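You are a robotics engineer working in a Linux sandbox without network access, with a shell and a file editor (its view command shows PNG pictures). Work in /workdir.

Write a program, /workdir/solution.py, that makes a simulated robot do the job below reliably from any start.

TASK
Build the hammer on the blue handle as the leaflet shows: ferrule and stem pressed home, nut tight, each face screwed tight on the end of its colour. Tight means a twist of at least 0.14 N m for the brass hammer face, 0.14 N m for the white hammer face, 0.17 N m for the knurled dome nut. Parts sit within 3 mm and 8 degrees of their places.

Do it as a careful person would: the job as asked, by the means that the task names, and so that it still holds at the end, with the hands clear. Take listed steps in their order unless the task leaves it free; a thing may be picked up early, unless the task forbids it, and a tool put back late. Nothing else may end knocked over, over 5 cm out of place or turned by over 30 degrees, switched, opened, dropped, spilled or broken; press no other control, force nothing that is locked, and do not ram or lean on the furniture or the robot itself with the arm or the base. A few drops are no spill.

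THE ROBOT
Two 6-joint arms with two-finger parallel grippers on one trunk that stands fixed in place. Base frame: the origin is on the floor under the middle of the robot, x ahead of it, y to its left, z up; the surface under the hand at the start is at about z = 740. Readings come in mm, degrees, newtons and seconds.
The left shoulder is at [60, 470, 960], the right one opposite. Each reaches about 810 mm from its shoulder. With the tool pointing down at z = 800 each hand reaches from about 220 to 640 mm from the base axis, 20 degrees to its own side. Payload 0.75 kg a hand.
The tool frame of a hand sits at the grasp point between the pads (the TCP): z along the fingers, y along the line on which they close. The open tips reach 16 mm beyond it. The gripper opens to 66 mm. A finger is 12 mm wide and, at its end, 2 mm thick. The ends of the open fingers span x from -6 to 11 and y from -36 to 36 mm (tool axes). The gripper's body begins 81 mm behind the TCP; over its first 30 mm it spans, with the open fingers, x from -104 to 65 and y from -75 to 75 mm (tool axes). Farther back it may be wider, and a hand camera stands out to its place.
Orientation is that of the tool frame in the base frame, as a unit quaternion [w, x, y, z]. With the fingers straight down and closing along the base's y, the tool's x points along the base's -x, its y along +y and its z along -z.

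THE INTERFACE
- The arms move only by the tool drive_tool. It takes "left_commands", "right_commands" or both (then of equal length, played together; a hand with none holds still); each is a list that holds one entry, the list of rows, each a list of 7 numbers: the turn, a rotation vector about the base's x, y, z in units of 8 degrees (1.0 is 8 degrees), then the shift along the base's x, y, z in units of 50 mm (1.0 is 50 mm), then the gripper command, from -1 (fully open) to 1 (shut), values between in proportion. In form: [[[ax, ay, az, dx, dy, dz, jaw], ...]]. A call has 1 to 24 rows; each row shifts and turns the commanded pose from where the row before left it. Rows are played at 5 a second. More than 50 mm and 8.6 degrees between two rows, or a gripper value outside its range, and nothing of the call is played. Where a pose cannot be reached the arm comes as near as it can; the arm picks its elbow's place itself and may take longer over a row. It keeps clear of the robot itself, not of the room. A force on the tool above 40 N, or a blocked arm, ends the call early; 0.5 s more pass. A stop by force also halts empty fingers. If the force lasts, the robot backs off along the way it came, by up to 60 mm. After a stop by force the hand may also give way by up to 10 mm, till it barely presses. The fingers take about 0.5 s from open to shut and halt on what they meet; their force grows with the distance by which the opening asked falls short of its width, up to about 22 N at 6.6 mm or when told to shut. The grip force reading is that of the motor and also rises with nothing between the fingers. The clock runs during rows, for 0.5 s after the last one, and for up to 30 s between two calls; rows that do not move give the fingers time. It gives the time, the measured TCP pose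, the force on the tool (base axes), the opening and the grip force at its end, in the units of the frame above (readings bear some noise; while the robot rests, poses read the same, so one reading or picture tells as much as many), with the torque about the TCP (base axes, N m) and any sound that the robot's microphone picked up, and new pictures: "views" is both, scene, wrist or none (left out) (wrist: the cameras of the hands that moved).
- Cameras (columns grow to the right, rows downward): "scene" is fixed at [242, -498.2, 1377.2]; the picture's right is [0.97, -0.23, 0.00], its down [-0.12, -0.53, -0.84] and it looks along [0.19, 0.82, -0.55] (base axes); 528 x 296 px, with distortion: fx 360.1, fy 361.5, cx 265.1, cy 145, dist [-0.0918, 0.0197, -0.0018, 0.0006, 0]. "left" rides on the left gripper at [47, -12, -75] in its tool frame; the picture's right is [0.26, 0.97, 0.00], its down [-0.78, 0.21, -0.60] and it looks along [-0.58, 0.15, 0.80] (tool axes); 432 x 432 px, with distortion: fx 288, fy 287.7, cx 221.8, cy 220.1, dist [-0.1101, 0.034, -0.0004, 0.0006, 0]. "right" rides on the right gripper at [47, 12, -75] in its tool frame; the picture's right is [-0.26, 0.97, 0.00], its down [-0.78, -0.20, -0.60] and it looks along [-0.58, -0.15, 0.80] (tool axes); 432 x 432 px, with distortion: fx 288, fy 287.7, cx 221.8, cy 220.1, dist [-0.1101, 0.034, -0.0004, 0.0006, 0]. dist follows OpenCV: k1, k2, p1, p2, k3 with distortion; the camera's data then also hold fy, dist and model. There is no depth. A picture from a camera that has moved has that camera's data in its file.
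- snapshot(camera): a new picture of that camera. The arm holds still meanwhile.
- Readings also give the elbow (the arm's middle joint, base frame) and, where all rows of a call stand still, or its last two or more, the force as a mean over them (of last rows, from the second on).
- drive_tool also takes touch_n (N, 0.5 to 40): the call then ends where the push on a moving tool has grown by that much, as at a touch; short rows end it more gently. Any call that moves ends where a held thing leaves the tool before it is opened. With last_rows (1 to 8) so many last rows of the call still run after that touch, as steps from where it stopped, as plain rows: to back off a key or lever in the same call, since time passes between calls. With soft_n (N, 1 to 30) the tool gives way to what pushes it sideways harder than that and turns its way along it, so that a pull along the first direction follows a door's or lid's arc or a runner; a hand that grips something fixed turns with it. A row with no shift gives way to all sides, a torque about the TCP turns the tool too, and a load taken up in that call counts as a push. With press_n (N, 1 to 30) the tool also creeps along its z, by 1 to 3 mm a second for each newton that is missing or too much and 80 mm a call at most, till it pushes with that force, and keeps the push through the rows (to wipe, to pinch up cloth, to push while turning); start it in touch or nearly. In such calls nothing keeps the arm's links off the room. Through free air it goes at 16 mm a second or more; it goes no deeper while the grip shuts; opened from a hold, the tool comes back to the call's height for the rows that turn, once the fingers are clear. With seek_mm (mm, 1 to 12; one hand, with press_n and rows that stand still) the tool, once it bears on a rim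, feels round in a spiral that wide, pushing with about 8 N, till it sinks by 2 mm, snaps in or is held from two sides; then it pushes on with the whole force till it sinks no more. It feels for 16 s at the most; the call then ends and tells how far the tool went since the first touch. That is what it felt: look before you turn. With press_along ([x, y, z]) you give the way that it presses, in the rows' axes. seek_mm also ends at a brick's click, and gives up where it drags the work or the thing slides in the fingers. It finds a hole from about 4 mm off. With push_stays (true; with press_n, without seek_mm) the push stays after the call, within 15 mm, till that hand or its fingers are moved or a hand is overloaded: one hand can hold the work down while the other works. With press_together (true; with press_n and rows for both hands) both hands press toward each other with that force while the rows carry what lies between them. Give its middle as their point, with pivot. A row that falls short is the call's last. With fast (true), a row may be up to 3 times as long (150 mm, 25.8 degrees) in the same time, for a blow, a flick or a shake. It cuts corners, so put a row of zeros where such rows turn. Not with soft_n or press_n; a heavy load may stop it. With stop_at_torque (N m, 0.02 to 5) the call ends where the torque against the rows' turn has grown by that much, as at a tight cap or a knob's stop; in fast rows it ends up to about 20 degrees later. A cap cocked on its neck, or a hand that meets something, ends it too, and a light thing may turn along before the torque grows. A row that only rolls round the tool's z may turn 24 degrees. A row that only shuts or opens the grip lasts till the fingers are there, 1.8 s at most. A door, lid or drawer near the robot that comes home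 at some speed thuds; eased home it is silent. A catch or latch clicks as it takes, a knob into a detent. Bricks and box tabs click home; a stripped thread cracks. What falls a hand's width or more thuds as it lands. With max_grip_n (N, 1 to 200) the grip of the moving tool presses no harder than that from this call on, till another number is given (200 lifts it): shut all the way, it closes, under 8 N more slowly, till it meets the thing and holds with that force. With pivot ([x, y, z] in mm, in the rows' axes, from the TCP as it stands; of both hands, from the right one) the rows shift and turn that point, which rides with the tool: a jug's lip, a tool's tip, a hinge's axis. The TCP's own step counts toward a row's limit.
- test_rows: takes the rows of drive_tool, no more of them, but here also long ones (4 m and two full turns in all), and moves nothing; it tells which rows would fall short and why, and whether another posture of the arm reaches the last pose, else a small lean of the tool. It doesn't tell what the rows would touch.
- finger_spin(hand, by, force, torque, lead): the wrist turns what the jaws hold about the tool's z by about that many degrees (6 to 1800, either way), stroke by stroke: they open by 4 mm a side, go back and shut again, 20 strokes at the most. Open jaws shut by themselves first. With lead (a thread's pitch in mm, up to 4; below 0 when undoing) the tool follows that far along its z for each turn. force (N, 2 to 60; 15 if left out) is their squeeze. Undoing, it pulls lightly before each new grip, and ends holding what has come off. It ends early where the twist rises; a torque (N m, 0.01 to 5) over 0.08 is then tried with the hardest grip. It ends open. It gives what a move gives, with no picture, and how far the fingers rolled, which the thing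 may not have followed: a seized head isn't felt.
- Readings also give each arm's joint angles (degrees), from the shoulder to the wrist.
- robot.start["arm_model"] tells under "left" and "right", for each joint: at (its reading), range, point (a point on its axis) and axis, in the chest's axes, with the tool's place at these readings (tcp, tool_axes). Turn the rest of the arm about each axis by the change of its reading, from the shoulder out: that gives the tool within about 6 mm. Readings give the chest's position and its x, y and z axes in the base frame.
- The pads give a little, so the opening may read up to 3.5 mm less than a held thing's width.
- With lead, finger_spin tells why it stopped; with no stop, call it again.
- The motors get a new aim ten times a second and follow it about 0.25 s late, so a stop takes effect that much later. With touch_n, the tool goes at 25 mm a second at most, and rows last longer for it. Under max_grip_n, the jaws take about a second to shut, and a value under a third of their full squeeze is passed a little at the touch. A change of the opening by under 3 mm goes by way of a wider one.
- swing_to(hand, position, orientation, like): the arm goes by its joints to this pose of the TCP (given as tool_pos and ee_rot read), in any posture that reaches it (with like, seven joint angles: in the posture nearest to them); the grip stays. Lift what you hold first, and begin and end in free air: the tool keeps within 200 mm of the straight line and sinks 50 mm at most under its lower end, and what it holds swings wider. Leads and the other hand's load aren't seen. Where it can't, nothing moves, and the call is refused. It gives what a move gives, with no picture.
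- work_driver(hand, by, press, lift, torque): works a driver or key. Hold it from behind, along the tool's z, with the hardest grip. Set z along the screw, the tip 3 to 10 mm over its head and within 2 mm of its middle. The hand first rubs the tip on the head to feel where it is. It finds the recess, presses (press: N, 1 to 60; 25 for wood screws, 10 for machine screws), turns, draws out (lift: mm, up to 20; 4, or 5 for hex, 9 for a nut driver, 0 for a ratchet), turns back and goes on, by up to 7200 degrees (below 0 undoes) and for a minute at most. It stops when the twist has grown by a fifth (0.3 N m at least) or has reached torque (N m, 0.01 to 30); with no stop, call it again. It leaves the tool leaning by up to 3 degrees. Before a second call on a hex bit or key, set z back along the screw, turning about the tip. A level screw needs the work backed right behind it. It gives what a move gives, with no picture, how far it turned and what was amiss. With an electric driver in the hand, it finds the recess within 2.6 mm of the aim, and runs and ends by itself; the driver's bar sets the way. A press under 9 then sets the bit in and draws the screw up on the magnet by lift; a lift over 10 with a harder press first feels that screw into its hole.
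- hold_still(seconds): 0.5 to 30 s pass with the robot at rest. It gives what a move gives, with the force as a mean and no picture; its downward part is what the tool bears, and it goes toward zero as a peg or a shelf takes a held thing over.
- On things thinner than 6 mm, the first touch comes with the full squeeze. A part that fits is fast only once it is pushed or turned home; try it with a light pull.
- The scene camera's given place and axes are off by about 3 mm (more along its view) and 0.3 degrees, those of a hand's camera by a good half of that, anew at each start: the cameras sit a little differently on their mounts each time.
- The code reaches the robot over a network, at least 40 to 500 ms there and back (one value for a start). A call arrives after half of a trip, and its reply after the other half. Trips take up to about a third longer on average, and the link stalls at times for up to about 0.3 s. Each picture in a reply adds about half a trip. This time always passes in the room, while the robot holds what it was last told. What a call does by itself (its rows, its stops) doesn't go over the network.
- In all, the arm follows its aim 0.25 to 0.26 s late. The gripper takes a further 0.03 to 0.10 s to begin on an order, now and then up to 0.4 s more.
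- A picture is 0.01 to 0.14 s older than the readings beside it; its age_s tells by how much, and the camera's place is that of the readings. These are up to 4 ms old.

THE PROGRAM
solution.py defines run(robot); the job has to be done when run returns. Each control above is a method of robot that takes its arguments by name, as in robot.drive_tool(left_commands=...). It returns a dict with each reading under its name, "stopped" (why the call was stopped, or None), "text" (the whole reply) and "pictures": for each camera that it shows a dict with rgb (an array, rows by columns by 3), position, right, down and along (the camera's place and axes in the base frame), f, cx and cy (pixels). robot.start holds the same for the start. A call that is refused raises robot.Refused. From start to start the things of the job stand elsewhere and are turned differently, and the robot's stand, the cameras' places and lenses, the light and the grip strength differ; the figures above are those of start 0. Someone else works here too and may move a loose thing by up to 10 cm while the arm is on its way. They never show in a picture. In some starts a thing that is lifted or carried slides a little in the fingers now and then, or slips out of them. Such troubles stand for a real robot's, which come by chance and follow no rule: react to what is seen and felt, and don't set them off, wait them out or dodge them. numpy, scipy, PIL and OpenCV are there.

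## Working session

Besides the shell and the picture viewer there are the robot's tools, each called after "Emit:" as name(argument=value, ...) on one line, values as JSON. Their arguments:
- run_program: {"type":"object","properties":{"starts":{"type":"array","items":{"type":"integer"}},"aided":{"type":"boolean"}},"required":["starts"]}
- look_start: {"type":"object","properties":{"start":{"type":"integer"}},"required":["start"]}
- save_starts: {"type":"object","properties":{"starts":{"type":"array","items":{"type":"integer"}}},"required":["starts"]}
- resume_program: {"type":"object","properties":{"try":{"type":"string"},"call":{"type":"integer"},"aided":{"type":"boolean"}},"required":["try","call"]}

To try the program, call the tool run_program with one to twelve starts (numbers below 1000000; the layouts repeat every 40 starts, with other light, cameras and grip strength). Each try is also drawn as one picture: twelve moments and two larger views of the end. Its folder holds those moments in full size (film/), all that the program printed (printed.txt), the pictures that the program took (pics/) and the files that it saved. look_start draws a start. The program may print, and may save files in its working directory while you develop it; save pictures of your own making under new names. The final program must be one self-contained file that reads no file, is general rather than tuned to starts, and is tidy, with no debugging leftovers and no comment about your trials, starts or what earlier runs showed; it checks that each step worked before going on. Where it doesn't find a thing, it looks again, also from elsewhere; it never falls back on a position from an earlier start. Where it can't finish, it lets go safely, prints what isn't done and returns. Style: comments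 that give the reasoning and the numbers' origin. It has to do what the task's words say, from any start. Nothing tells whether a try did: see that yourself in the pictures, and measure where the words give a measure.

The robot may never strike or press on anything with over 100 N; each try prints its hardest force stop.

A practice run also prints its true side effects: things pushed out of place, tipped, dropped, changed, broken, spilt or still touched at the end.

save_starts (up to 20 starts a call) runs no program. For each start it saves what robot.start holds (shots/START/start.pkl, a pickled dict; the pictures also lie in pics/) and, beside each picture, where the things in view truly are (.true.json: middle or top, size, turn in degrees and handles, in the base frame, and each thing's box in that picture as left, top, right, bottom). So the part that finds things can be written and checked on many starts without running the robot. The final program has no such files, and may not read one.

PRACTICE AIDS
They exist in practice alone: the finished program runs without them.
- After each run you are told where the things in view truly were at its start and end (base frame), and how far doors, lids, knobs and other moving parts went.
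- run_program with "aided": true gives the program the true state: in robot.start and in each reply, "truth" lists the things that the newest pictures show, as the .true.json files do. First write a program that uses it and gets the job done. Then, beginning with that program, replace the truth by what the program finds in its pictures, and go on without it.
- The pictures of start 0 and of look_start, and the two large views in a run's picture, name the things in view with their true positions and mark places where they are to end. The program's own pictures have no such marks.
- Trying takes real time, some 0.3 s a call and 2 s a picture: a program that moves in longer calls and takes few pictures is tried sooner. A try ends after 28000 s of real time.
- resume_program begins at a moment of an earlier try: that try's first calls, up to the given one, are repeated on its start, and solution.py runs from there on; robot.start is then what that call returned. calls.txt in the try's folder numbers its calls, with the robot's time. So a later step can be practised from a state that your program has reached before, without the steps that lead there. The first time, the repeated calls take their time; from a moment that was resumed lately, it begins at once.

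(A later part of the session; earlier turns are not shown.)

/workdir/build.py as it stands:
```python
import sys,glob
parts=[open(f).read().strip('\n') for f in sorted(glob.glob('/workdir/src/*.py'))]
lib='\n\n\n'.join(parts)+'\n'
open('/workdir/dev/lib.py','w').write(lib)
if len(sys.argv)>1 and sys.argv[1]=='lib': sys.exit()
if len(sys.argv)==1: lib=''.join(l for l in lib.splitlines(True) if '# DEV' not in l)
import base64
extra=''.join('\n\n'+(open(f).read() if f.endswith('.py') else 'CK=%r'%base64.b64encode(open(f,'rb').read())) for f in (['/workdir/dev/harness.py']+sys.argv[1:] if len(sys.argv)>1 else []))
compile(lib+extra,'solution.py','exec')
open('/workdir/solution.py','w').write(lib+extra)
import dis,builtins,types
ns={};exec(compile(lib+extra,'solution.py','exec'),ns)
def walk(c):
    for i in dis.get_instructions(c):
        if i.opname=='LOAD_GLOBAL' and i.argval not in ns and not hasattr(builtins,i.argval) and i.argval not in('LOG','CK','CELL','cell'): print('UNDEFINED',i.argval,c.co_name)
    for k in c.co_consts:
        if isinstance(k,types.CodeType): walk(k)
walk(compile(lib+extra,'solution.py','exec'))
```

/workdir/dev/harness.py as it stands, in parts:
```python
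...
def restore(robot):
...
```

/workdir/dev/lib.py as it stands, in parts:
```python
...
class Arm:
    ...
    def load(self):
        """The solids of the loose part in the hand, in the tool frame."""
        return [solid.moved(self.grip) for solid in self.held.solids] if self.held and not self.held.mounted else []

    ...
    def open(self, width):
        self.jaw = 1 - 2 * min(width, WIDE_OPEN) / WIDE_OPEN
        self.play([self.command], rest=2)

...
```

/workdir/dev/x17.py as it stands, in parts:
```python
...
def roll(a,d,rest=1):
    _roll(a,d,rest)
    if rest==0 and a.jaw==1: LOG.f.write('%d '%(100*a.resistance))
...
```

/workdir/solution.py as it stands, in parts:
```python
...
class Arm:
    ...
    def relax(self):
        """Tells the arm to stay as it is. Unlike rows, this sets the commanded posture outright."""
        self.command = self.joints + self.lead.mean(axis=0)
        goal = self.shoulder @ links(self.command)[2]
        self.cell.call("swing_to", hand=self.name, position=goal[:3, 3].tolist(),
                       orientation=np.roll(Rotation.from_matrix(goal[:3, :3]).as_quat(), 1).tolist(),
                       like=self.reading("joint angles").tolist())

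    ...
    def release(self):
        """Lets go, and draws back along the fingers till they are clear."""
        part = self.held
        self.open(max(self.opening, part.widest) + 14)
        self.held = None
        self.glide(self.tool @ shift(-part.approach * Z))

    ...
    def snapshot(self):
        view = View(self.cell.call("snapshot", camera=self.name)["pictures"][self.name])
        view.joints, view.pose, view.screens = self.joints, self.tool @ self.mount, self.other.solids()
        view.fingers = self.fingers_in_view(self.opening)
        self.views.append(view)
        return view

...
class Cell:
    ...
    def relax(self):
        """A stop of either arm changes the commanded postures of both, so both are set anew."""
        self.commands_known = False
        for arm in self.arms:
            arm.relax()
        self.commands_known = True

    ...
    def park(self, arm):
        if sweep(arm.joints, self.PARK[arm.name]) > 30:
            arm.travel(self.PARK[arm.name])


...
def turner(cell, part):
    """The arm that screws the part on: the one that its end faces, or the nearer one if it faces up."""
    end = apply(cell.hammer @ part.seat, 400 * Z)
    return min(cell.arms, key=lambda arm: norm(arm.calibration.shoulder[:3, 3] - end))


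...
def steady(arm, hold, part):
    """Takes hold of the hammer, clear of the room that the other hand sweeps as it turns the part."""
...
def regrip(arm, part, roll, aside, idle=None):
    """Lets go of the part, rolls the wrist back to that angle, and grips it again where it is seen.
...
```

Emit:
run_program(starts=[696390,383091,525833,393111,589237,23179,410040,661638,474648,712646])

```text
start 696390: the program ran to its end; ended at 1396 s after 798 calls; force stops 0; side effects: none; picture: runs/058_start696390/film.png
truly, at the start (base frame, mm): copper neck sleeve middle [326.0, 302.0, 759.0], turned 87.0 degrees; black hammer head middle [477.0, -80.0, 775.0], turned 106.0 degrees; hammer ferrule middle [523.0, 188.0, 760.0], turned -112.0 degrees; steel hammer stem middle [377.0, 334.0, 792.0], turned 35.0 degrees; knurled dome nut middle [397.0, -199.0, 751.0], turned 171.0 degrees; brass hammer face middle [322.0, -81.0, 763.0], turned 175.0 degrees; white hammer face middle [308.0, -194.0, 751.0], turned 46.0 degrees; drilled hammer handle middle [435.0, 55.0, 833.0], turned -90.0 degrees; orange tin lid middle [350.0, -248.0, 747.0], turned -90.0 degrees; steel holding block middle [435.0, 55.0, 772.0], turned -90.0 degrees; orange tin lid middle [440.0, -248.0, 747.0], turned -90.0 degrees; hammer parts board middle [425.0, 55.0, 761.0], turned -90.0 degrees; small wax tin middle [350.0, -335.0, 758.0], turned -90.0 degrees; small wax tin middle [440.0, -335.0, 758.0], turned -90.0 degrees; yellow duster middle [393.0, 487.0, 761.0], its own corners [[438.0, 379.0, 741.0], [432.0, 458.0, 741.0], [341.0, 576.0, 743.0], [391.0, 396.0, 750.0]], 19% lying open; polish bottle middle [350.0, -415.0, 783.0], turned -90.0 degrees
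truly, at the end (base frame, mm): copper neck sleeve middle [434.0, 55.0, 928.0], turned -85.0 degrees; black hammer head middle [433.0, 55.0, 958.0], turned 83.0 degrees; hammer ferrule middle [434.0, 55.0, 901.0], turned 93.0 degrees; steel hammer stem middle [434.0, 55.0, 929.0], turned -141.0 degrees; knurled dome nut middle [434.0, 55.0, 980.0], turned -148.0 degrees; brass hammer face middle [434.0, 21.0, 958.0], turned -179.0 degrees; white hammer face middle [433.0, 88.0, 958.0], turned -179.0 degrees; polish bottle middle [440.0, -415.0, 783.0], turned -90.0 degrees; polish bottle middle [350.0, -415.0, 783.0], turned -90.0 degrees; small wax tin middle [440.0, -335.0, 758.0], turned -90.0 degrees; brown polish stand middle [540.0, -356.0, 755.0], turned -90.0 degrees; small wax tin middle [350.0, -335.0, 758.0], turned -90.0 degrees; yellow duster middle [393.0, 487.0, 761.0], its own corners [[438.0, 379.0, 741.0], [432.0, 458.0, 741.0], [341.0, 576.0, 743.0], [391.0, 396.0, 750.0]], 19% lying open; orange tin lid middle [440.0, -248.0, 747.0], turned -90.0 degrees; orange tin lid middle [350.0, -248.0, 747.0], turned -90.0 degrees; pink cloth middle [636.0, 434.0, 764.0], its own corners [[641.0, 541.0, 741.0], [630.0, 447.0, 741.0], [574.0, 396.0, 782.0], [620.0, 500.0, 751.0]], 23% lying open
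The hammer is built.

start 383091: the program ran to its end; ended at 1098 s after 670 calls; force stops 0; side effects: none; picture: runs/058_start383091/film.png
truly, at the start (base frame, mm): copper neck sleeve middle [382.0, 267.0, 771.0], turned -164.0 degrees; black hammer head middle [427.0, -80.0, 775.0], turned 110.0 degrees; hammer ferrule middle [470.0, 50.0, 760.0], turned 35.0 degrees; steel hammer stem middle [242.0, 252.0, 794.0], turned 83.0 degrees; knurled dome nut middle [288.0, 123.0, 763.0], turned 18.0 degrees; brass hammer face middle [428.0, 174.0, 763.0], turned 72.0 degrees; white hammer face middle [254.0, 47.0, 763.0], turned 160.0 degrees; drilled hammer handle middle [385.0, 55.0, 833.0], turned -90.0 degrees; steel holding block middle [385.0, 55.0, 772.0], turned -90.0 degrees; hammer parts board middle [375.0, 55.0, 761.0], turned -90.0 degrees; orange tin lid middle [300.0, -248.0, 747.0], turned -90.0 degrees; orange tin lid middle [390.0, -248.0, 747.0], turned -90.0 degrees; hammer leaflet middle [659.0, 59.0, 875.0], turned -88.0 degrees; small wax tin middle [300.0, -335.0, 758.0], turned -90.0 degrees; small wax tin middle [390.0, -335.0, 758.0], turned -90.0 degrees
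truly, at the end (base frame, mm): copper neck sleeve middle [384.0, 54.0, 928.0], turned -46.0 degrees; black hammer head middle [383.0, 55.0, 958.0], turned 91.0 degrees; hammer ferrule middle [384.0, 55.0, 901.0], turned 38.0 degrees; steel hammer stem middle [384.0, 55.0, 929.0], turned -176.0 degrees; knurled dome nut middle [384.0, 55.0, 980.0], turned 35.0 degrees; brass hammer face middle [383.0, 22.0, 958.0], turned 0.0 degrees; white hammer face middle [384.0, 88.0, 958.0], turned 0.0 degrees; polish bottle middle [390.0, -415.0, 783.0], turned -90.0 degrees; brown polish stand middle [490.0, -356.0, 755.0], turned -90.0 degrees; small wax tin middle [390.0, -335.0, 758.0], turned -90.0 degrees; polish bottle middle [300.0, -415.0, 783.0], turned -90.0 degrees; pink cloth middle [586.0, 434.0, 764.0], its own corners [[591.0, 541.0, 741.0], [580.0, 447.0, 741.0], [524.0, 396.0, 782.0], [570.0, 500.0, 751.0]], 23% lying open; yellow duster middle [343.0, 487.0, 761.0], its own corners [[388.0, 379.0, 741.0], [382.0, 458.0, 741.0], [291.0, 576.0, 743.0], [341.0, 396.0, 750.0]], 19% lying open; orange tin lid middle [390.0, -248.0, 747.0], turned -90.0 degrees; small wax tin middle [300.0, -335.0, 758.0], turned -90.0 degrees; orange tin lid middle [300.0, -248.0, 747.0], turned -90.0 degrees
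The hammer is built.

start 525833: the program ran to its end; ended at 1351 s after 881 calls; force stops 0; side effects: none; picture: runs/058_start525833/film.png
truly, at the start (base frame, mm): copper neck sleeve middle [541.0, 169.0, 771.0], turned -101.0 degrees; black hammer head middle [527.0, -80.0, 775.0], turned 108.0 degrees; hammer ferrule middle [412.0, 119.0, 760.0], turned 108.0 degrees; steel hammer stem middle [479.0, 168.0, 806.0], turned -118.0 degrees; knurled dome nut middle [565.0, 121.0, 763.0], turned -56.0 degrees; brass hammer face middle [366.0, -139.0, 763.0], turned -177.0 degrees; white hammer face middle [482.0, -224.0, 755.0], turned 11.0 degrees; drilled hammer handle middle [485.0, 55.0, 833.0], turned -90.0 degrees; steel holding block middle [485.0, 55.0, 772.0], turned -90.0 degrees; hammer parts board middle [475.0, 55.0, 761.0], turned -90.0 degrees; orange tin lid middle [400.0, -248.0, 747.0], turned -90.0 degrees; yellow duster middle [442.0, 487.0, 761.0], its own corners [[488.0, 379.0, 741.0], [482.0, 458.0, 741.0], [391.0, 576.0, 743.0], [441.0, 396.0, 750.0]], 19% lying open; small wax tin middle [400.0, -335.0, 758.0], turned -90.0 degrees; orange tin lid middle [513.0, -245.0, 747.0], turned -84.0 degrees
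truly, at the end (base frame, mm): copper neck sleeve middle [484.0, 55.0, 928.0], turned -57.0 degrees; black hammer head middle [484.0, 55.0, 958.0], turned 97.0 degrees; hammer ferrule middle [485.0, 55.0, 901.0], turned 56.0 degrees; steel hammer stem middle [485.0, 55.0, 929.0], turned 180.0 degrees; knurled dome nut middle [485.0, 55.0, 980.0], turned -64.0 degrees; brass hammer face middle [484.0, 22.0, 958.0], turned -180.0 degrees; white hammer face middle [485.0, 88.0, 958.0], turned 0.0 degrees; polish bottle middle [490.0, -415.0, 783.0], turned -90.0 degrees; small wax tin middle [490.0, -335.0, 758.0], turned -90.0 degrees; small wax tin middle [400.0, -335.0, 758.0], turned -90.0 degrees; yellow duster middle [442.0, 487.0, 761.0], its own corners [[488.0, 379.0, 741.0], [482.0, 458.0, 741.0], [391.0, 576.0, 743.0], [441.0, 396.0, 750.0]], 19% lying open; brown polish stand middle [590.0, -356.0, 755.0], turned -90.0 degrees; orange tin lid middle [400.0, -248.0, 747.0], turned -90.0 degrees; orange tin lid middle [513.0, -245.0, 747.0], turned -84.0 degrees; pink cloth middle [686.0, 434.0, 764.0], its own corners [[691.0, 541.0, 741.0], [680.0, 448.0, 741.0], [623.0, 396.0, 782.0], [669.0, 501.0, 751.0]], 23% lying open; drilled hammer handle middle [485.0, 55.0, 833.0], turned -83.0 degrees
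The hammer is built.

start 393111: the program ran to its end; ended at 1451 s after 882 calls; force stops 0; side effects: none; picture: runs/058_start393111/film.png
truly, at the start (base frame, mm): copper neck sleeve middle [314.0, -12.0, 751.0], turned -86.0 degrees; black hammer head middle [527.0, -80.0, 775.0], turned 106.0 degrees; hammer ferrule middle [371.0, -69.0, 760.0], turned -134.0 degrees; steel hammer stem middle [466.0, -54.0, 806.0], turned -96.0 degrees; knurled dome nut middle [413.0, 98.0, 763.0], turned 66.0 degrees; brass hammer face middle [485.0, 172.0, 763.0], turned 176.0 degrees; white hammer face middle [397.0, -2.0, 763.0], turned -131.0 degrees; orange tin lid middle [400.0, -248.0, 747.0], turned -90.0 degrees; drilled hammer handle middle [485.0, 55.0, 833.0], turned -90.0 degrees; small wax tin middle [400.0, -335.0, 758.0], turned -90.0 degrees; orange tin lid middle [490.0, -248.0, 747.0], turned -90.0 degrees; steel holding block middle [485.0, 55.0, 772.0], turned -90.0 degrees; polish bottle middle [400.0, -415.0, 783.0], turned -90.0 degrees; hammer parts board middle [475.0, 55.0, 761.0], turned -90.0 degrees; polish bottle middle [490.0, -415.0, 783.0], turned -90.0 degrees; brown polish stand middle [590.0, -356.0, 755.0], turned -90.0 degrees
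truly, at the end (base frame, mm): copper neck sleeve middle [484.0, 55.0, 928.0], turned -47.0 degrees; black hammer head middle [483.0, 55.0, 958.0], turned 94.0 degrees; hammer ferrule middle [484.0, 55.0, 901.0], turned -120.0 degrees; steel hammer stem middle [484.0, 55.0, 929.0], turned -87.0 degrees; knurled dome nut middle [484.0, 54.0, 980.0], turned -96.0 degrees; brass hammer face middle [483.0, 22.0, 958.0], turned 180.0 degrees; white hammer face middle [484.0, 88.0, 958.0], turned 0.0 degrees; polish bottle middle [490.0, -415.0, 783.0], turned -90.0 degrees; polish bottle middle [400.0, -415.0, 783.0], turned -90.0 degrees; small wax tin middle [490.0, -335.0, 758.0], turned -90.0 degrees; small wax tin middle [400.0, -335.0, 758.0], turned -90.0 degrees; yellow duster middle [443.0, 487.0, 761.0], its own corners [[488.0, 379.0, 741.0], [482.0, 458.0, 741.0], [391.0, 576.0, 743.0], [441.0, 396.0, 750.0]], 19% lying open; orange tin lid middle [490.0, -248.0, 747.0], turned -90.0 degrees; orange tin lid middle [400.0, -248.0, 747.0], turned -90.0 degrees; brown polish stand middle [590.0, -356.0, 755.0], turned -90.0 degrees; pink cloth middle [686.0, 434.0, 764.0], its own corners [[691.0, 541.0, 741.0], [680.0, 447.0, 741.0], [624.0, 396.0, 782.0], [670.0, 500.0, 751.0]], 23% lying open
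The hammer is built.

start 589237: the program ran to its end; ended at 1197 s after 756 calls; force stops 0; side effects: none; picture: runs/058_start589237/film.png
truly, at the start (base frame, mm): copper neck sleeve middle [407.0, -118.0, 771.0], turned -12.0 degrees; black hammer head middle [477.0, -30.0, 775.0], turned 107.0 degrees; hammer ferrule middle [307.0, 6.0, 760.0], turned -69.0 degrees; steel hammer stem middle [478.0, 319.0, 806.0], turned 113.0 degrees; knurled dome nut middle [347.0, 157.0, 763.0], turned -10.0 degrees; brass hammer face middle [391.0, 251.0, 763.0], turned -37.0 degrees; white hammer face middle [312.0, 57.0, 763.0], turned 55.0 degrees; drilled hammer handle middle [435.0, 105.0, 833.0], turned -90.0 degrees; orange tin lid middle [350.0, -198.0, 747.0], turned -90.0 degrees; orange tin lid middle [440.0, -198.0, 747.0], turned -90.0 degrees; steel holding block middle [435.0, 105.0, 772.0], turned -90.0 degrees; small wax tin middle [350.0, -285.0, 758.0], turned -90.0 degrees; small wax tin middle [440.0, -285.0, 758.0], turned -90.0 degrees; hammer parts board middle [425.0, 105.0, 761.0], turned -90.0 degrees; polish bottle middle [350.0, -365.0, 783.0], turned -90.0 degrees; polish bottle middle [440.0, -365.0, 783.0], turned -90.0 degrees
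truly, at the end (base frame, mm): copper neck sleeve middle [434.0, 104.0, 928.0], turned 75.0 degrees; black hammer head middle [434.0, 104.0, 958.0], turned 94.0 degrees; hammer ferrule middle [434.0, 105.0, 901.0], turned -70.0 degrees; steel hammer stem middle [434.0, 104.0, 929.0], turned -44.0 degrees; knurled dome nut middle [434.0, 104.0, 980.0], turned -164.0 degrees; brass hammer face middle [433.0, 71.0, 958.0], turned 179.0 degrees; white hammer face middle [434.0, 137.0, 958.0], turned 0.0 degrees; polish bottle middle [440.0, -365.0, 783.0], turned -90.0 degrees; small wax tin middle [440.0, -285.0, 758.0], turned -90.0 degrees; brown polish stand middle [540.0, -306.0, 755.0], turned -90.0 degrees; small wax tin middle [350.0, -285.0, 758.0], turned -90.0 degrees; drilled hammer handle middle [434.0, 105.0, 833.0], turned -91.0 degrees; yellow duster middle [393.0, 537.0, 761.0], its own corners [[438.0, 429.0, 741.0], [432.0, 508.0, 741.0], [341.0, 626.0, 743.0], [391.0, 446.0, 750.0]], 19% lying open; orange tin lid middle [440.0, -198.0, 747.0], turned -90.0 degrees; pink cloth middle [636.0, 484.0, 764.0], its own corners [[641.0, 591.0, 741.0], [630.0, 497.0, 741.0], [574.0, 446.0, 782.0], [620.0, 550.0, 751.0]], 23% lying open; orange tin lid middle [350.0, -198.0, 747.0], turned -90.0 degrees
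The hammer is built.

start 23179: the program ran to its end; ended at 1197 s after 755 calls; force stops 0; side effects: none; picture: runs/058_start23179/film.png
truly, at the start (base frame, mm): copper neck sleeve middle [441.0, 364.0, 752.0], turned -5.0 degrees; black hammer head middle [477.0, -30.0, 775.0], turned 112.0 degrees; hammer ferrule middle [338.0, 324.0, 760.0], turned -73.0 degrees; steel hammer stem middle [505.0, 322.0, 806.0], turned -26.0 degrees; knurled dome nut middle [395.0, -176.0, 749.0], turned 177.0 degrees; brass hammer face middle [422.0, 187.0, 763.0], turned 102.0 degrees; white hammer face middle [448.0, -139.0, 751.0], turned -78.0 degrees; drilled hammer handle middle [435.0, 105.0, 833.0], turned -90.0 degrees; orange tin lid middle [350.0, -198.0, 747.0], turned -90.0 degrees; steel holding block middle [435.0, 105.0, 772.0], turned -90.0 degrees; orange tin lid middle [440.0, -198.0, 747.0], turned -90.0 degrees; hammer parts board middle [425.0, 105.0, 761.0], turned -90.0 degrees; small wax tin middle [350.0, -285.0, 758.0], turned -90.0 degrees; small wax tin middle [440.0, -285.0, 758.0], turned -90.0 degrees; polish bottle middle [350.0, -365.0, 783.0], turned -90.0 degrees; polish bottle middle [440.0, -365.0, 783.0], turned -90.0 degrees
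truly, at the end (base frame, mm): copper neck sleeve middle [434.0, 104.0, 928.0], turned -14.0 degrees; black hammer head middle [434.0, 104.0, 958.0], turned 95.0 degrees; hammer ferrule middle [434.0, 105.0, 901.0], turned -100.0 degrees; steel hammer stem middle [434.0, 105.0, 929.0], turned -118.0 degrees; knurled dome nut middle [434.0, 105.0, 980.0], turned 2.0 degrees; brass hammer face middle [434.0, 71.0, 958.0], turned -179.0 degrees; white hammer face middle [434.0, 138.0, 958.0], turned 0.0 degrees; polish bottle middle [440.0, -365.0, 783.0], turned -90.0 degrees; polish bottle middle [350.0, -365.0, 783.0], turned -90.0 degrees; small wax tin middle [440.0, -285.0, 758.0], turned -90.0 degrees; brown polish stand middle [540.0, -306.0, 755.0], turned -90.0 degrees; small wax tin middle [350.0, -285.0, 758.0], turned -90.0 degrees; drilled hammer handle middle [434.0, 105.0, 833.0], turned -87.0 degrees; yellow duster middle [393.0, 537.0, 761.0], its own corners [[438.0, 429.0, 741.0], [432.0, 508.0, 741.0], [341.0, 626.0, 743.0], [391.0, 446.0, 750.0]], 19% lying open; orange tin lid middle [440.0, -198.0, 747.0], turned -90.0 degrees; pink cloth middle [636.0, 484.0, 764.0], its own corners [[641.0, 591.0, 741.0], [630.0, 497.0, 741.0], [574.0, 446.0, 782.0], [620.0, 550.0, 751.0]], 23% lying open
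The hammer is built.

start 410040: the program ran to its end; ended at 1238 s after 708 calls; force stops 0; side effects: none; picture: runs/058_start410040/film.png
truly, at the start (base frame, mm): copper neck sleeve middle [576.0, 296.0, 771.0], turned -90.0 degrees; black hammer head middle [527.0, 20.0, 775.0], turned 107.0 degrees; hammer ferrule middle [368.0, 256.0, 760.0], turned 151.0 degrees; steel hammer stem middle [400.0, 416.0, 792.0], turned 1.0 degrees; knurled dome nut middle [457.0, 253.0, 763.0], turned -106.0 degrees; brass hammer face middle [370.0, 327.0, 763.0], turned 31.0 degrees; white hammer face middle [455.0, -12.0, 763.0], turned -172.0 degrees; drilled hammer handle middle [485.0, 155.0, 833.0], turned -90.0 degrees; orange tin lid middle [400.0, -148.0, 747.0], turned -90.0 degrees; steel holding block middle [485.0, 155.0, 772.0], turned -90.0 degrees; hammer parts board middle [475.0, 155.0, 761.0], turned -90.0 degrees; orange tin lid middle [490.0, -148.0, 747.0], turned -90.0 degrees; small wax tin middle [400.0, -235.0, 758.0], turned -90.0 degrees; small wax tin middle [490.0, -235.0, 758.0], turned -90.0 degrees; polish bottle middle [400.0, -315.0, 783.0], turned -90.0 degrees
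truly, at the end (base frame, mm): copper neck sleeve middle [484.0, 154.0, 928.0], turned -93.0 degrees; black hammer head middle [484.0, 154.0, 958.0], turned 94.0 degrees; hammer ferrule middle [484.0, 154.0, 901.0], turned 153.0 degrees; steel hammer stem middle [484.0, 154.0, 929.0], turned -19.0 degrees; knurled dome nut middle [484.0, 154.0, 980.0], turned 160.0 degrees; brass hammer face middle [483.0, 121.0, 958.0], turned 179.0 degrees; white hammer face middle [484.0, 187.0, 958.0], turned 179.0 degrees; polish bottle middle [490.0, -315.0, 783.0], turned -90.0 degrees; polish bottle middle [400.0, -315.0, 783.0], turned -90.0 degrees; drilled hammer handle middle [484.0, 155.0, 833.0], turned -89.0 degrees; small wax tin middle [490.0, -235.0, 758.0], turned -90.0 degrees; small wax tin middle [400.0, -235.0, 758.0], turned -90.0 degrees; steel holding block middle [484.0, 154.0, 772.0], turned -90.0 degrees; brown polish stand middle [590.0, -256.0, 755.0], turned -90.0 degrees; yellow duster middle [443.0, 587.0, 761.0], its own corners [[488.0, 479.0, 741.0], [482.0, 558.0, 741.0], [391.0, 676.0, 743.0], [441.0, 496.0, 750.0]], 19% lying open; hammer parts board middle [475.0, 155.0, 761.0], turned -90.0 degrees
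The hammer is built.

start 661638: the program ran to its end; ended at 1303 s after 728 calls; force stops 0; side effects: none; picture: runs/058_start661638/film.png
truly, at the start (base frame, mm): copper neck sleeve middle [394.0, 300.0, 759.0], turned -64.0 degrees; black hammer head middle [427.0, -80.0, 775.0], turned 111.0 degrees; hammer ferrule middle [303.0, 94.0, 760.0], turned 145.0 degrees; steel hammer stem middle [465.0, 115.0, 806.0], turned -19.0 degrees; knurled dome nut middle [427.0, -209.0, 749.0], turned 13.0 degrees; brass hammer face middle [380.0, -112.0, 763.0], turned -50.0 degrees; white hammer face middle [299.0, -215.0, 749.0], turned -34.0 degrees; drilled hammer handle middle [385.0, 55.0, 833.0], turned -90.0 degrees; steel holding block middle [385.0, 55.0, 772.0], turned -90.0 degrees; orange tin lid middle [274.0, -252.0, 747.0], turned -61.0 degrees; orange tin lid middle [390.0, -248.0, 747.0], turned -90.0 degrees; hammer parts board middle [375.0, 55.0, 761.0], turned -90.0 degrees; small wax tin middle [300.0, -335.0, 758.0], turned -90.0 degrees; small wax tin middle [390.0, -335.0, 758.0], turned -90.0 degrees; polish bottle middle [300.0, -415.0, 783.0], turned -90.0 degrees; polish bottle middle [390.0, -415.0, 783.0], turned -90.0 degrees
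truly, at the end (base frame, mm): copper neck sleeve middle [384.0, 55.0, 928.0], turned -170.0 degrees; black hammer head middle [384.0, 55.0, 958.0], turned 96.0 degrees; hammer ferrule middle [384.0, 55.0, 901.0], turned 130.0 degrees; steel hammer stem middle [384.0, 55.0, 929.0], turned -40.0 degrees; knurled dome nut middle [384.0, 55.0, 980.0], turned 136.0 degrees; brass hammer face middle [384.0, 21.0, 958.0], turned -179.0 degrees; white hammer face middle [384.0, 88.0, 958.0], turned -179.0 degrees; polish bottle middle [390.0, -415.0, 783.0], turned -90.0 degrees; brown polish stand middle [490.0, -356.0, 755.0], turned -90.0 degrees; small wax tin middle [390.0, -335.0, 758.0], turned -90.0 degrees; polish bottle middle [300.0, -415.0, 783.0], turned -90.0 degrees; pink cloth middle [586.0, 434.0, 764.0], its own corners [[591.0, 541.0, 741.0], [580.0, 447.0, 741.0], [524.0, 396.0, 782.0], [570.0, 500.0, 751.0]], 23% lying open; yellow duster middle [343.0, 487.0, 761.0], its own corners [[388.0, 379.0, 741.0], [382.0, 458.0, 741.0], [291.0, 576.0, 743.0], [341.0, 396.0, 750.0]], 19% lying open; orange tin lid middle [390.0, -248.0, 747.0], turned -90.0 degrees; small wax tin middle [300.0, -335.0, 758.0], turned -90.0 degrees; orange tin lid middle [274.0, -252.0, 747.0], turned -61.0 degrees
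The hammer is built.

start 474648: the program ran to its end; ended at 1358 s after 701 calls; force stops 0; side effects: none; picture: runs/058_start474648/film.png
truly, at the start (base frame, mm): copper neck sleeve middle [523.0, 238.0, 771.0], turned -115.0 degrees; black hammer head middle [477.0, -30.0, 775.0], turned 109.0 degrees; hammer ferrule middle [344.0, 366.0, 747.0], turned 106.0 degrees; steel hammer stem middle [318.0, 114.0, 806.0], turned -125.0 degrees; knurled dome nut middle [330.0, 57.0, 763.0], turned -41.0 degrees; brass hammer face middle [525.0, 189.0, 763.0], turned -133.0 degrees; white hammer face middle [460.0, -174.0, 755.0], turned 133.0 degrees; drilled hammer handle middle [435.0, 105.0, 833.0], turned -90.0 degrees; steel holding block middle [435.0, 105.0, 772.0], turned -90.0 degrees; orange tin lid middle [350.0, -198.0, 747.0], turned -90.0 degrees; hammer parts board middle [425.0, 105.0, 761.0], turned -90.0 degrees; orange tin lid middle [429.0, -197.0, 747.0], turned -98.0 degrees; small wax tin middle [350.0, -285.0, 758.0], turned -90.0 degrees; yellow duster middle [393.0, 537.0, 761.0], its own corners [[438.0, 429.0, 741.0], [432.0, 508.0, 741.0], [341.0, 626.0, 743.0], [391.0, 446.0, 750.0]], 19% lying open; small wax tin middle [440.0, -285.0, 758.0], turned -90.0 degrees
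truly, at the end (base frame, mm): copper neck sleeve middle [435.0, 105.0, 928.0], turned -120.0 degrees; black hammer head middle [434.0, 105.0, 958.0], turned 91.0 degrees; hammer ferrule middle [435.0, 105.0, 901.0], turned 61.0 degrees; steel hammer stem middle [435.0, 105.0, 929.0], turned -129.0 degrees; knurled dome nut middle [435.0, 105.0, 980.0], turned 59.0 degrees; brass hammer face middle [434.0, 72.0, 958.0], turned -1.0 degrees; white hammer face middle [435.0, 138.0, 958.0], turned 179.0 degrees; polish bottle middle [440.0, -365.0, 783.0], turned -90.0 degrees; polish bottle middle [350.0, -365.0, 783.0], turned -90.0 degrees; small wax tin middle [440.0, -285.0, 758.0], turned -90.0 degrees; brown polish stand middle [540.0, -306.0, 755.0], turned -90.0 degrees; small wax tin middle [350.0, -285.0, 758.0], turned -90.0 degrees; drilled hammer handle middle [435.0, 105.0, 833.0], turned -89.0 degrees; yellow duster middle [393.0, 537.0, 761.0], its own corners [[438.0, 429.0, 741.0], [432.0, 508.0, 741.0], [341.0, 626.0, 743.0], [391.0, 446.0, 750.0]], 19% lying open; orange tin lid middle [428.0, -198.0, 747.0], turned -98.0 degrees; pink cloth middle [636.0, 484.0, 764.0], its own corners [[641.0, 591.0, 741.0], [630.0, 497.0, 741.0], [574.0, 446.0, 782.0], [620.0, 550.0, 751.0]], 23% lying open
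The hammer is built.

start 712646: the program ran to its end; ended at 1189 s after 762 calls; force stops 0; side effects: none; picture: runs/058_start712646/film.png
truly, at the start (base frame, mm): copper neck sleeve middle [393.0, 356.0, 771.0], turned -52.0 degrees; black hammer head middle [477.0, 20.0, 775.0], turned 99.0 degrees; hammer ferrule middle [326.0, 203.0, 760.0], turned -170.0 degrees; steel hammer stem middle [303.0, 302.0, 806.0], turned 76.0 degrees; knurled dome nut middle [438.0, -121.0, 749.0], turned 4.0 degrees; brass hammer face middle [328.0, 74.0, 763.0], turned 16.0 degrees; white hammer face middle [410.0, 13.0, 763.0], turned 33.0 degrees; orange tin lid middle [350.0, -148.0, 747.0], turned -90.0 degrees; drilled hammer handle middle [435.0, 155.0, 833.0], turned -90.0 degrees; orange tin lid middle [440.0, -159.0, 747.0], turned -99.0 degrees; small wax tin middle [350.0, -235.0, 758.0], turned -90.0 degrees; small wax tin middle [440.0, -235.0, 758.0], turned -90.0 degrees; steel holding block middle [435.0, 155.0, 772.0], turned -90.0 degrees; hammer parts board middle [425.0, 155.0, 761.0], turned -90.0 degrees; polish bottle middle [350.0, -315.0, 783.0], turned -90.0 degrees; polish bottle middle [440.0, -315.0, 783.0], turned -90.0 degrees
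truly, at the end (base frame, mm): copper neck sleeve middle [435.0, 154.0, 928.0], turned -87.0 degrees; black hammer head middle [435.0, 154.0, 958.0], turned 96.0 degrees; hammer ferrule middle [435.0, 155.0, 901.0], turned 171.0 degrees; steel hammer stem middle [435.0, 155.0, 929.0], turned 55.0 degrees; knurled dome nut middle [435.0, 154.0, 980.0], turned 143.0 degrees; brass hammer face middle [434.0, 121.0, 958.0], turned -2.0 degrees; white hammer face middle [436.0, 187.0, 958.0], turned 178.0 degrees; polish bottle middle [440.0, -315.0, 783.0], turned -90.0 degrees; drilled hammer handle middle [435.0, 155.0, 833.0], turned -93.0 degrees; small wax tin middle [440.0, -235.0, 758.0], turned -90.0 degrees; brown polish stand middle [540.0, -256.0, 755.0], turned -90.0 degrees; small wax tin middle [350.0, -235.0, 758.0], turned -90.0 degrees; steel holding block middle [434.0, 155.0, 772.0], turned -90.0 degrees; hammer leaflet middle [675.0, 162.0, 875.0], turned -91.0 degrees; hammer parts board middle [425.0, 155.0, 761.0], turned -90.0 degrees; orange tin lid middle [440.0, -160.0, 747.0], turned -98.0 degrees
The hammer is built.
```

View /workdir/runs/058_start696390/film.png

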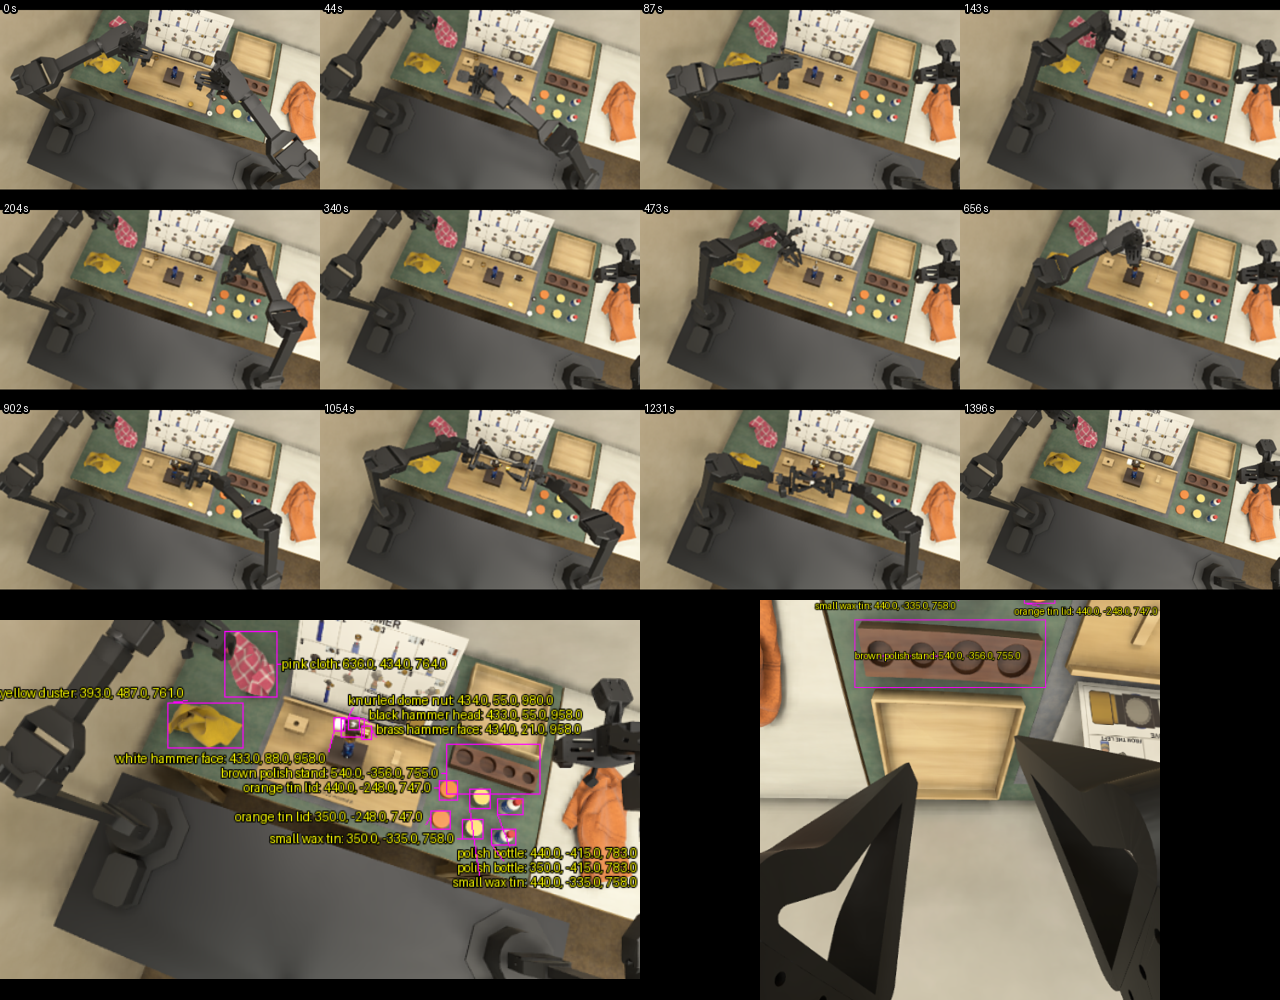

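```bash
cd /workdir; ls runs/058_start696390 runs/058_start696390/film; cat runs/058_*/printed.txt | sort | uniq -c; tail -5 runs/058_start696390/calls.txt | cut -c1-300; cat runs/058_*/calls.txt | grep -i -c "thud\|crack\|leant\|pop"
```

```text
runs/058_start696390:
calls.txt
film
film.png
pics
printed.txt
solution.py

runs/058_start696390/film:
00_0s.png
01_44s.png
02_87s.png
03_143s.png
04_204s.png
05_340s.png
06_473s.png
07_656s.png
08_902s.png
09_1054s.png
10_1231s.png
11_1396s.png
     10 The hammer is built.
794 1386.2 s drive_tool
795 1388.5 s drive_tool
796 1388.5 s snapshot
797 1392.7 s drive_tool
798 1395.9 s drive_tool
0
```

```bash
cd /workdir && cat > dev/t21.py <<'E'
import sys,glob,json,cv2,numpy as np
ims=[]
for d in sorted(glob.glob(f'runs/{sys.argv[1]}_*')):
    f=sorted(glob.glob(d+'/pics/*.png'),key=lambda s:int(s.split('/')[-1].split('_')[0]))[-1]
    j=json.load(open(f[:-4]+'.json'));im=cv2.imread(f);up=np.array([j['right'][2],j['down'][2]])
    a=np.degrees(np.arctan2(up[0],-up[1]));M=cv2.getRotationMatrix2D((j['cx'],j['cy']),a,1.5);M[:,2]+=(180-j['cx'],130-j['cy'])
    o=cv2.warpAffine(im,M,(360,380),flags=cv2.INTER_CUBIC);cv2.putText(o,d.split('start')[1],(2,14),0,.5,(0,255,255),1);ims.append(o)
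ims+=[ims[0]*0]*(-len(ims)%5)
cv2.imwrite('v/a.png',np.vstack([np.hstack(ims[i:i+5]) for i in range(0,len(ims),5)]))
E
rm -f v/*; ls runs/058_start696390/pics | tail -3; python3 dev/t21.py 058; python3 - <<'E'
import glob,pickle,collections
C=collections.Counter()
for d in sorted(glob.glob('/workdir/runs/05[1-57]_*')):
    if 'is built' not in open(d+'/printed.txt').read(): continue
    n=max(int(f.split('ck')[-1][:-4]) for f in glob.glob(d+'/ck*.pkl'));t=pickle.load(open(f'{d}/ck{n}.pkl','rb'))['truth']
    C[tuple(int(round(t[k]['tilt']/4)*4) for k in ('ferrule','stem','sleeve','head','nut','brass face','white face'))]+=1
print(C)
E
```

```text
838_left.png
850_left.json
850_left.png
Counter({(0, 0, 0, 88, 0, 88, 88): 46})
```

View /workdir/v/a.png

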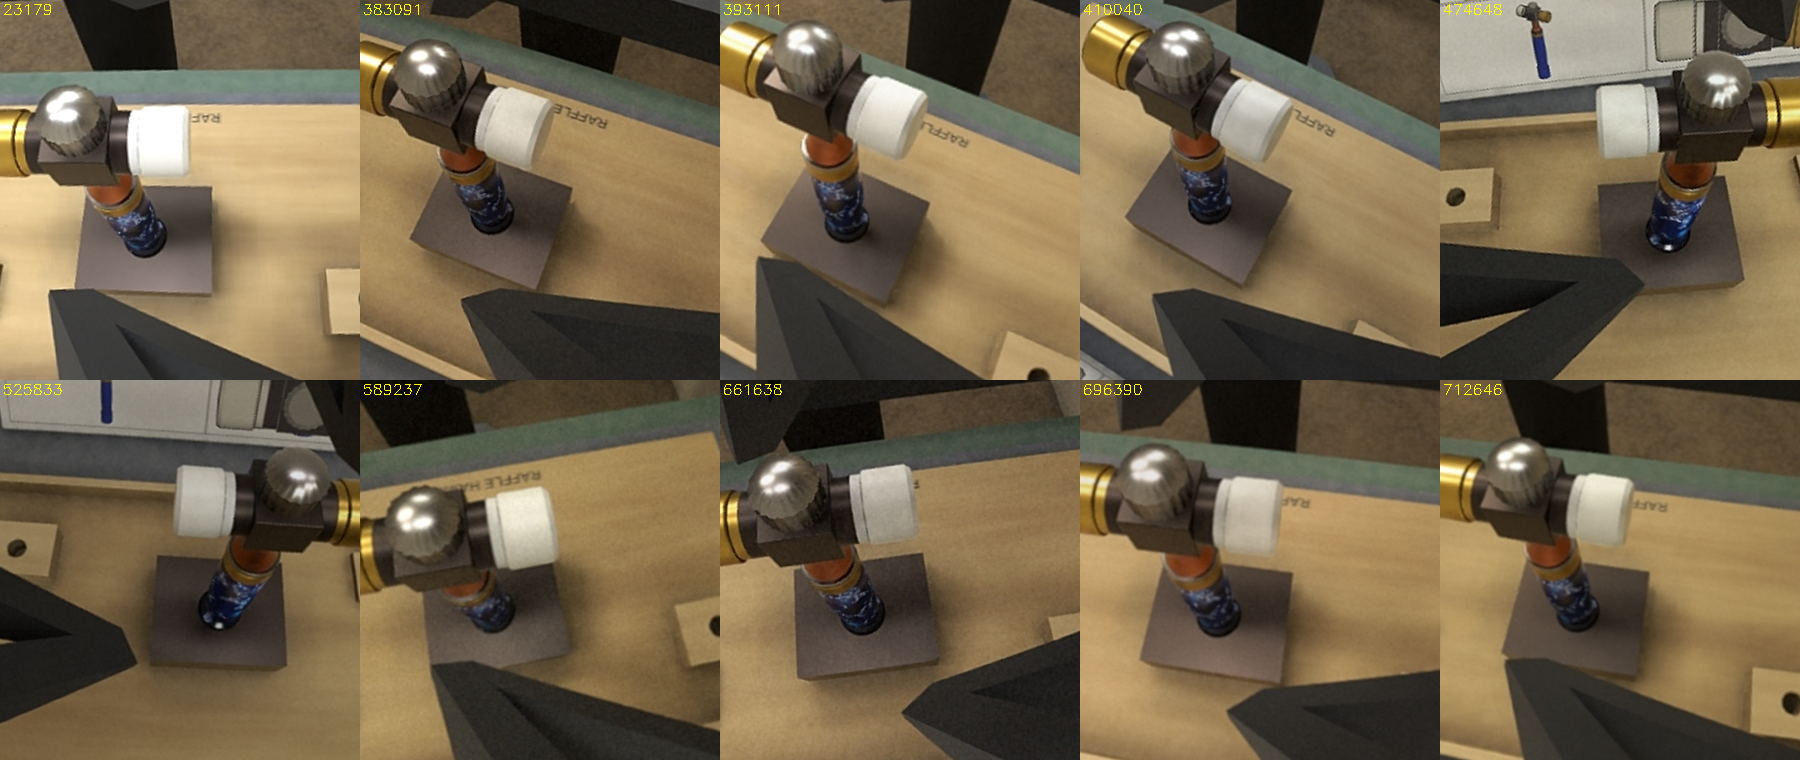

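```bash
cd /workdir && ls runs/057_start83/ck*; cat > dev/x18.py <<'E'
def main(robot):
    global CELL
    CELL=cell=restore(robot)
    for a in cell.arms: a.snapshot()
    cell.relax()
    for p in [cell.parts[k] for k in (6,5,4)]:
        arm=turner(cell,p)
        steady(arm.other,cell.flats,p)
        regrip(arm,p,60,2.0)
        arm.open(p.width+14);idle=[]
        for _ in range(6): arm.roll(-3,rest=1);idle.append(arm.resistance)
        arm.open(0);T=[];Yw=[]
        try:
            for _ in range(40): arm.roll(-3,rest=1);T.append(np.median(idle[2:])-arm.resistance)
        except Trouble as t: print(t)
        print(p.name,'idle',np.round(idle,2),'undo',' '.join('%d'%round(100*t) for t in T))
        arm.release();cell.park(arm);cell.park(arm.other)
E
python3 build.py $(ls runs/057_start83/ck*.pkl | sort -V | tail -1) dev/x17.py dev/x18.py
```

```text
runs/057_start83/ck120.pkl
runs/057_start83/ck151.pkl
runs/057_start83/ck218.pkl
runs/057_start83/ck249.pkl
runs/057_start83/ck524.pkl
runs/057_start83/ck54.pkl
runs/057_start83/ck652.pkl
runs/057_start83/ck778.pkl
```

Emit:
resume_program(try="057_start83", call=778, aided=true)

```text
start 83: the program ran to its end; ended at 1527 s after 222 calls; force stops 0; side effects: none; picture: runs/059_start83/film.png
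truly, at the start (base frame, mm): copper neck sleeve middle [267.0, -48.0, 752.0], turned -70.0 degrees; black hammer head middle [477.0, -80.0, 775.0], turned 105.0 degrees; hammer ferrule middle [319.0, 271.0, 760.0], turned -30.0 degrees; steel hammer stem middle [366.0, 281.0, 806.0], turned 7.0 degrees; knurled dome nut middle [499.0, -155.0, 763.0], turned -68.0 degrees; brass hammer face middle [340.0, 6.0, 763.0], turned -34.0 degrees; white hammer face middle [505.0, 55.0, 763.0], turned -177.0 degrees; drilled hammer handle middle [435.0, 55.0, 833.0], turned -90.0 degrees; steel holding block middle [435.0, 55.0, 772.0], turned -90.0 degrees; hammer parts board middle [425.0, 55.0, 761.0], turned -90.0 degrees; orange tin lid middle [350.0, -248.0, 747.0], turned -90.0 degrees; yellow duster middle [393.0, 487.0, 761.0], its own corners [[438.0, 379.0, 741.0], [432.0, 458.0, 741.0], [341.0, 576.0, 743.0], [391.0, 396.0, 750.0]], 19% lying open; orange tin lid middle [440.0, -248.0, 747.0], turned -90.0 degrees; small wax tin middle [350.0, -335.0, 758.0], turned -90.0 degrees; hammer leaflet middle [699.0, 34.0, 875.0], turned -91.0 degrees; pink cloth middle [636.0, 434.0, 764.0], its own corners [[641.0, 541.0, 741.0], [630.0, 447.0, 741.0], [574.0, 396.0, 782.0], [620.0, 500.0, 751.0]], 23% lying open
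truly, at the end (base frame, mm): black hammer head middle [435.0, 55.0, 958.0], turned 103.0 degrees; knurled dome nut middle [435.0, 55.0, 980.0], turned -79.0 degrees; brass hammer face middle [436.0, 21.0, 958.0], turned 0.0 degrees; white hammer face middle [435.0, 89.0, 958.0], turned -179.0 degrees; polish bottle middle [440.0, -415.0, 783.0], turned -90.0 degrees; polish bottle middle [350.0, -415.0, 783.0], turned -90.0 degrees; small wax tin middle [440.0, -335.0, 758.0], turned -90.0 degrees; brown polish stand middle [540.0, -356.0, 755.0], turned -90.0 degrees; small wax tin middle [350.0, -335.0, 758.0], turned -90.0 degrees; yellow duster middle [393.0, 487.0, 761.0], its own corners [[438.0, 379.0, 741.0], [432.0, 458.0, 741.0], [341.0, 576.0, 743.0], [391.0, 396.0, 750.0]], 19% lying open; orange tin lid middle [440.0, -248.0, 747.0], turned -90.0 degrees; orange tin lid middle [350.0, -248.0, 747.0], turned -90.0 degrees; pink cloth middle [636.0, 434.0, 764.0], its own corners [[641.0, 541.0, 741.0], [630.0, 447.0, 741.0], [574.0, 396.0, 782.0], [620.0, 500.0, 751.0]], 23% lying open; drilled hammer handle middle [435.0, 55.0, 833.0], turned -80.0 degrees; square wooden tray middle [730.0, -355.0, 757.0], turned -90.0 degrees; steel holding block middle [435.0, 55.0, 772.0], turned -90.0 degrees
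white face idle [-0.06 -0.13 -0.07 -0.06 -0.1  -0.12] undo 25 30 26 15 22 15 16 4 7 6 7 8 5 3 12 7 7 9 8 9 3 8 7 5 1 2 2 5 5 2 7 6 1 6 3 4 3 4 6 4
brass face idle [-0.1  -0.1  -0.17 -0.06 -0.12 -0.15] undo 22 18 24 22 19 8 11 10 7 -5 6 0 1 3 3 -6 4 8 7 -4 4 -3 3 1 -2 -3 1 -8 6 -4 4 -6 3 1 -4 4 -8 3 -4 -3
nut idle [-0.08 -0.08 -0.06 -0.07 -0.07 -0.1 ] undo 9 20 19 23 35 30 28 17 21 14 12 11 14 25 25 31 31 21 21 27 16 28 21 21 17 19 17 18 15 17 13 12 13 15 11 15 8 8 3 3
calls 223 real 377 cpu 7 rss 193
```

```bash
cd /workdir && cp dev/final_v2.py solution.py && cmp solution.py runs/058_start696390/solution.py && echo same
```

```text
same
```

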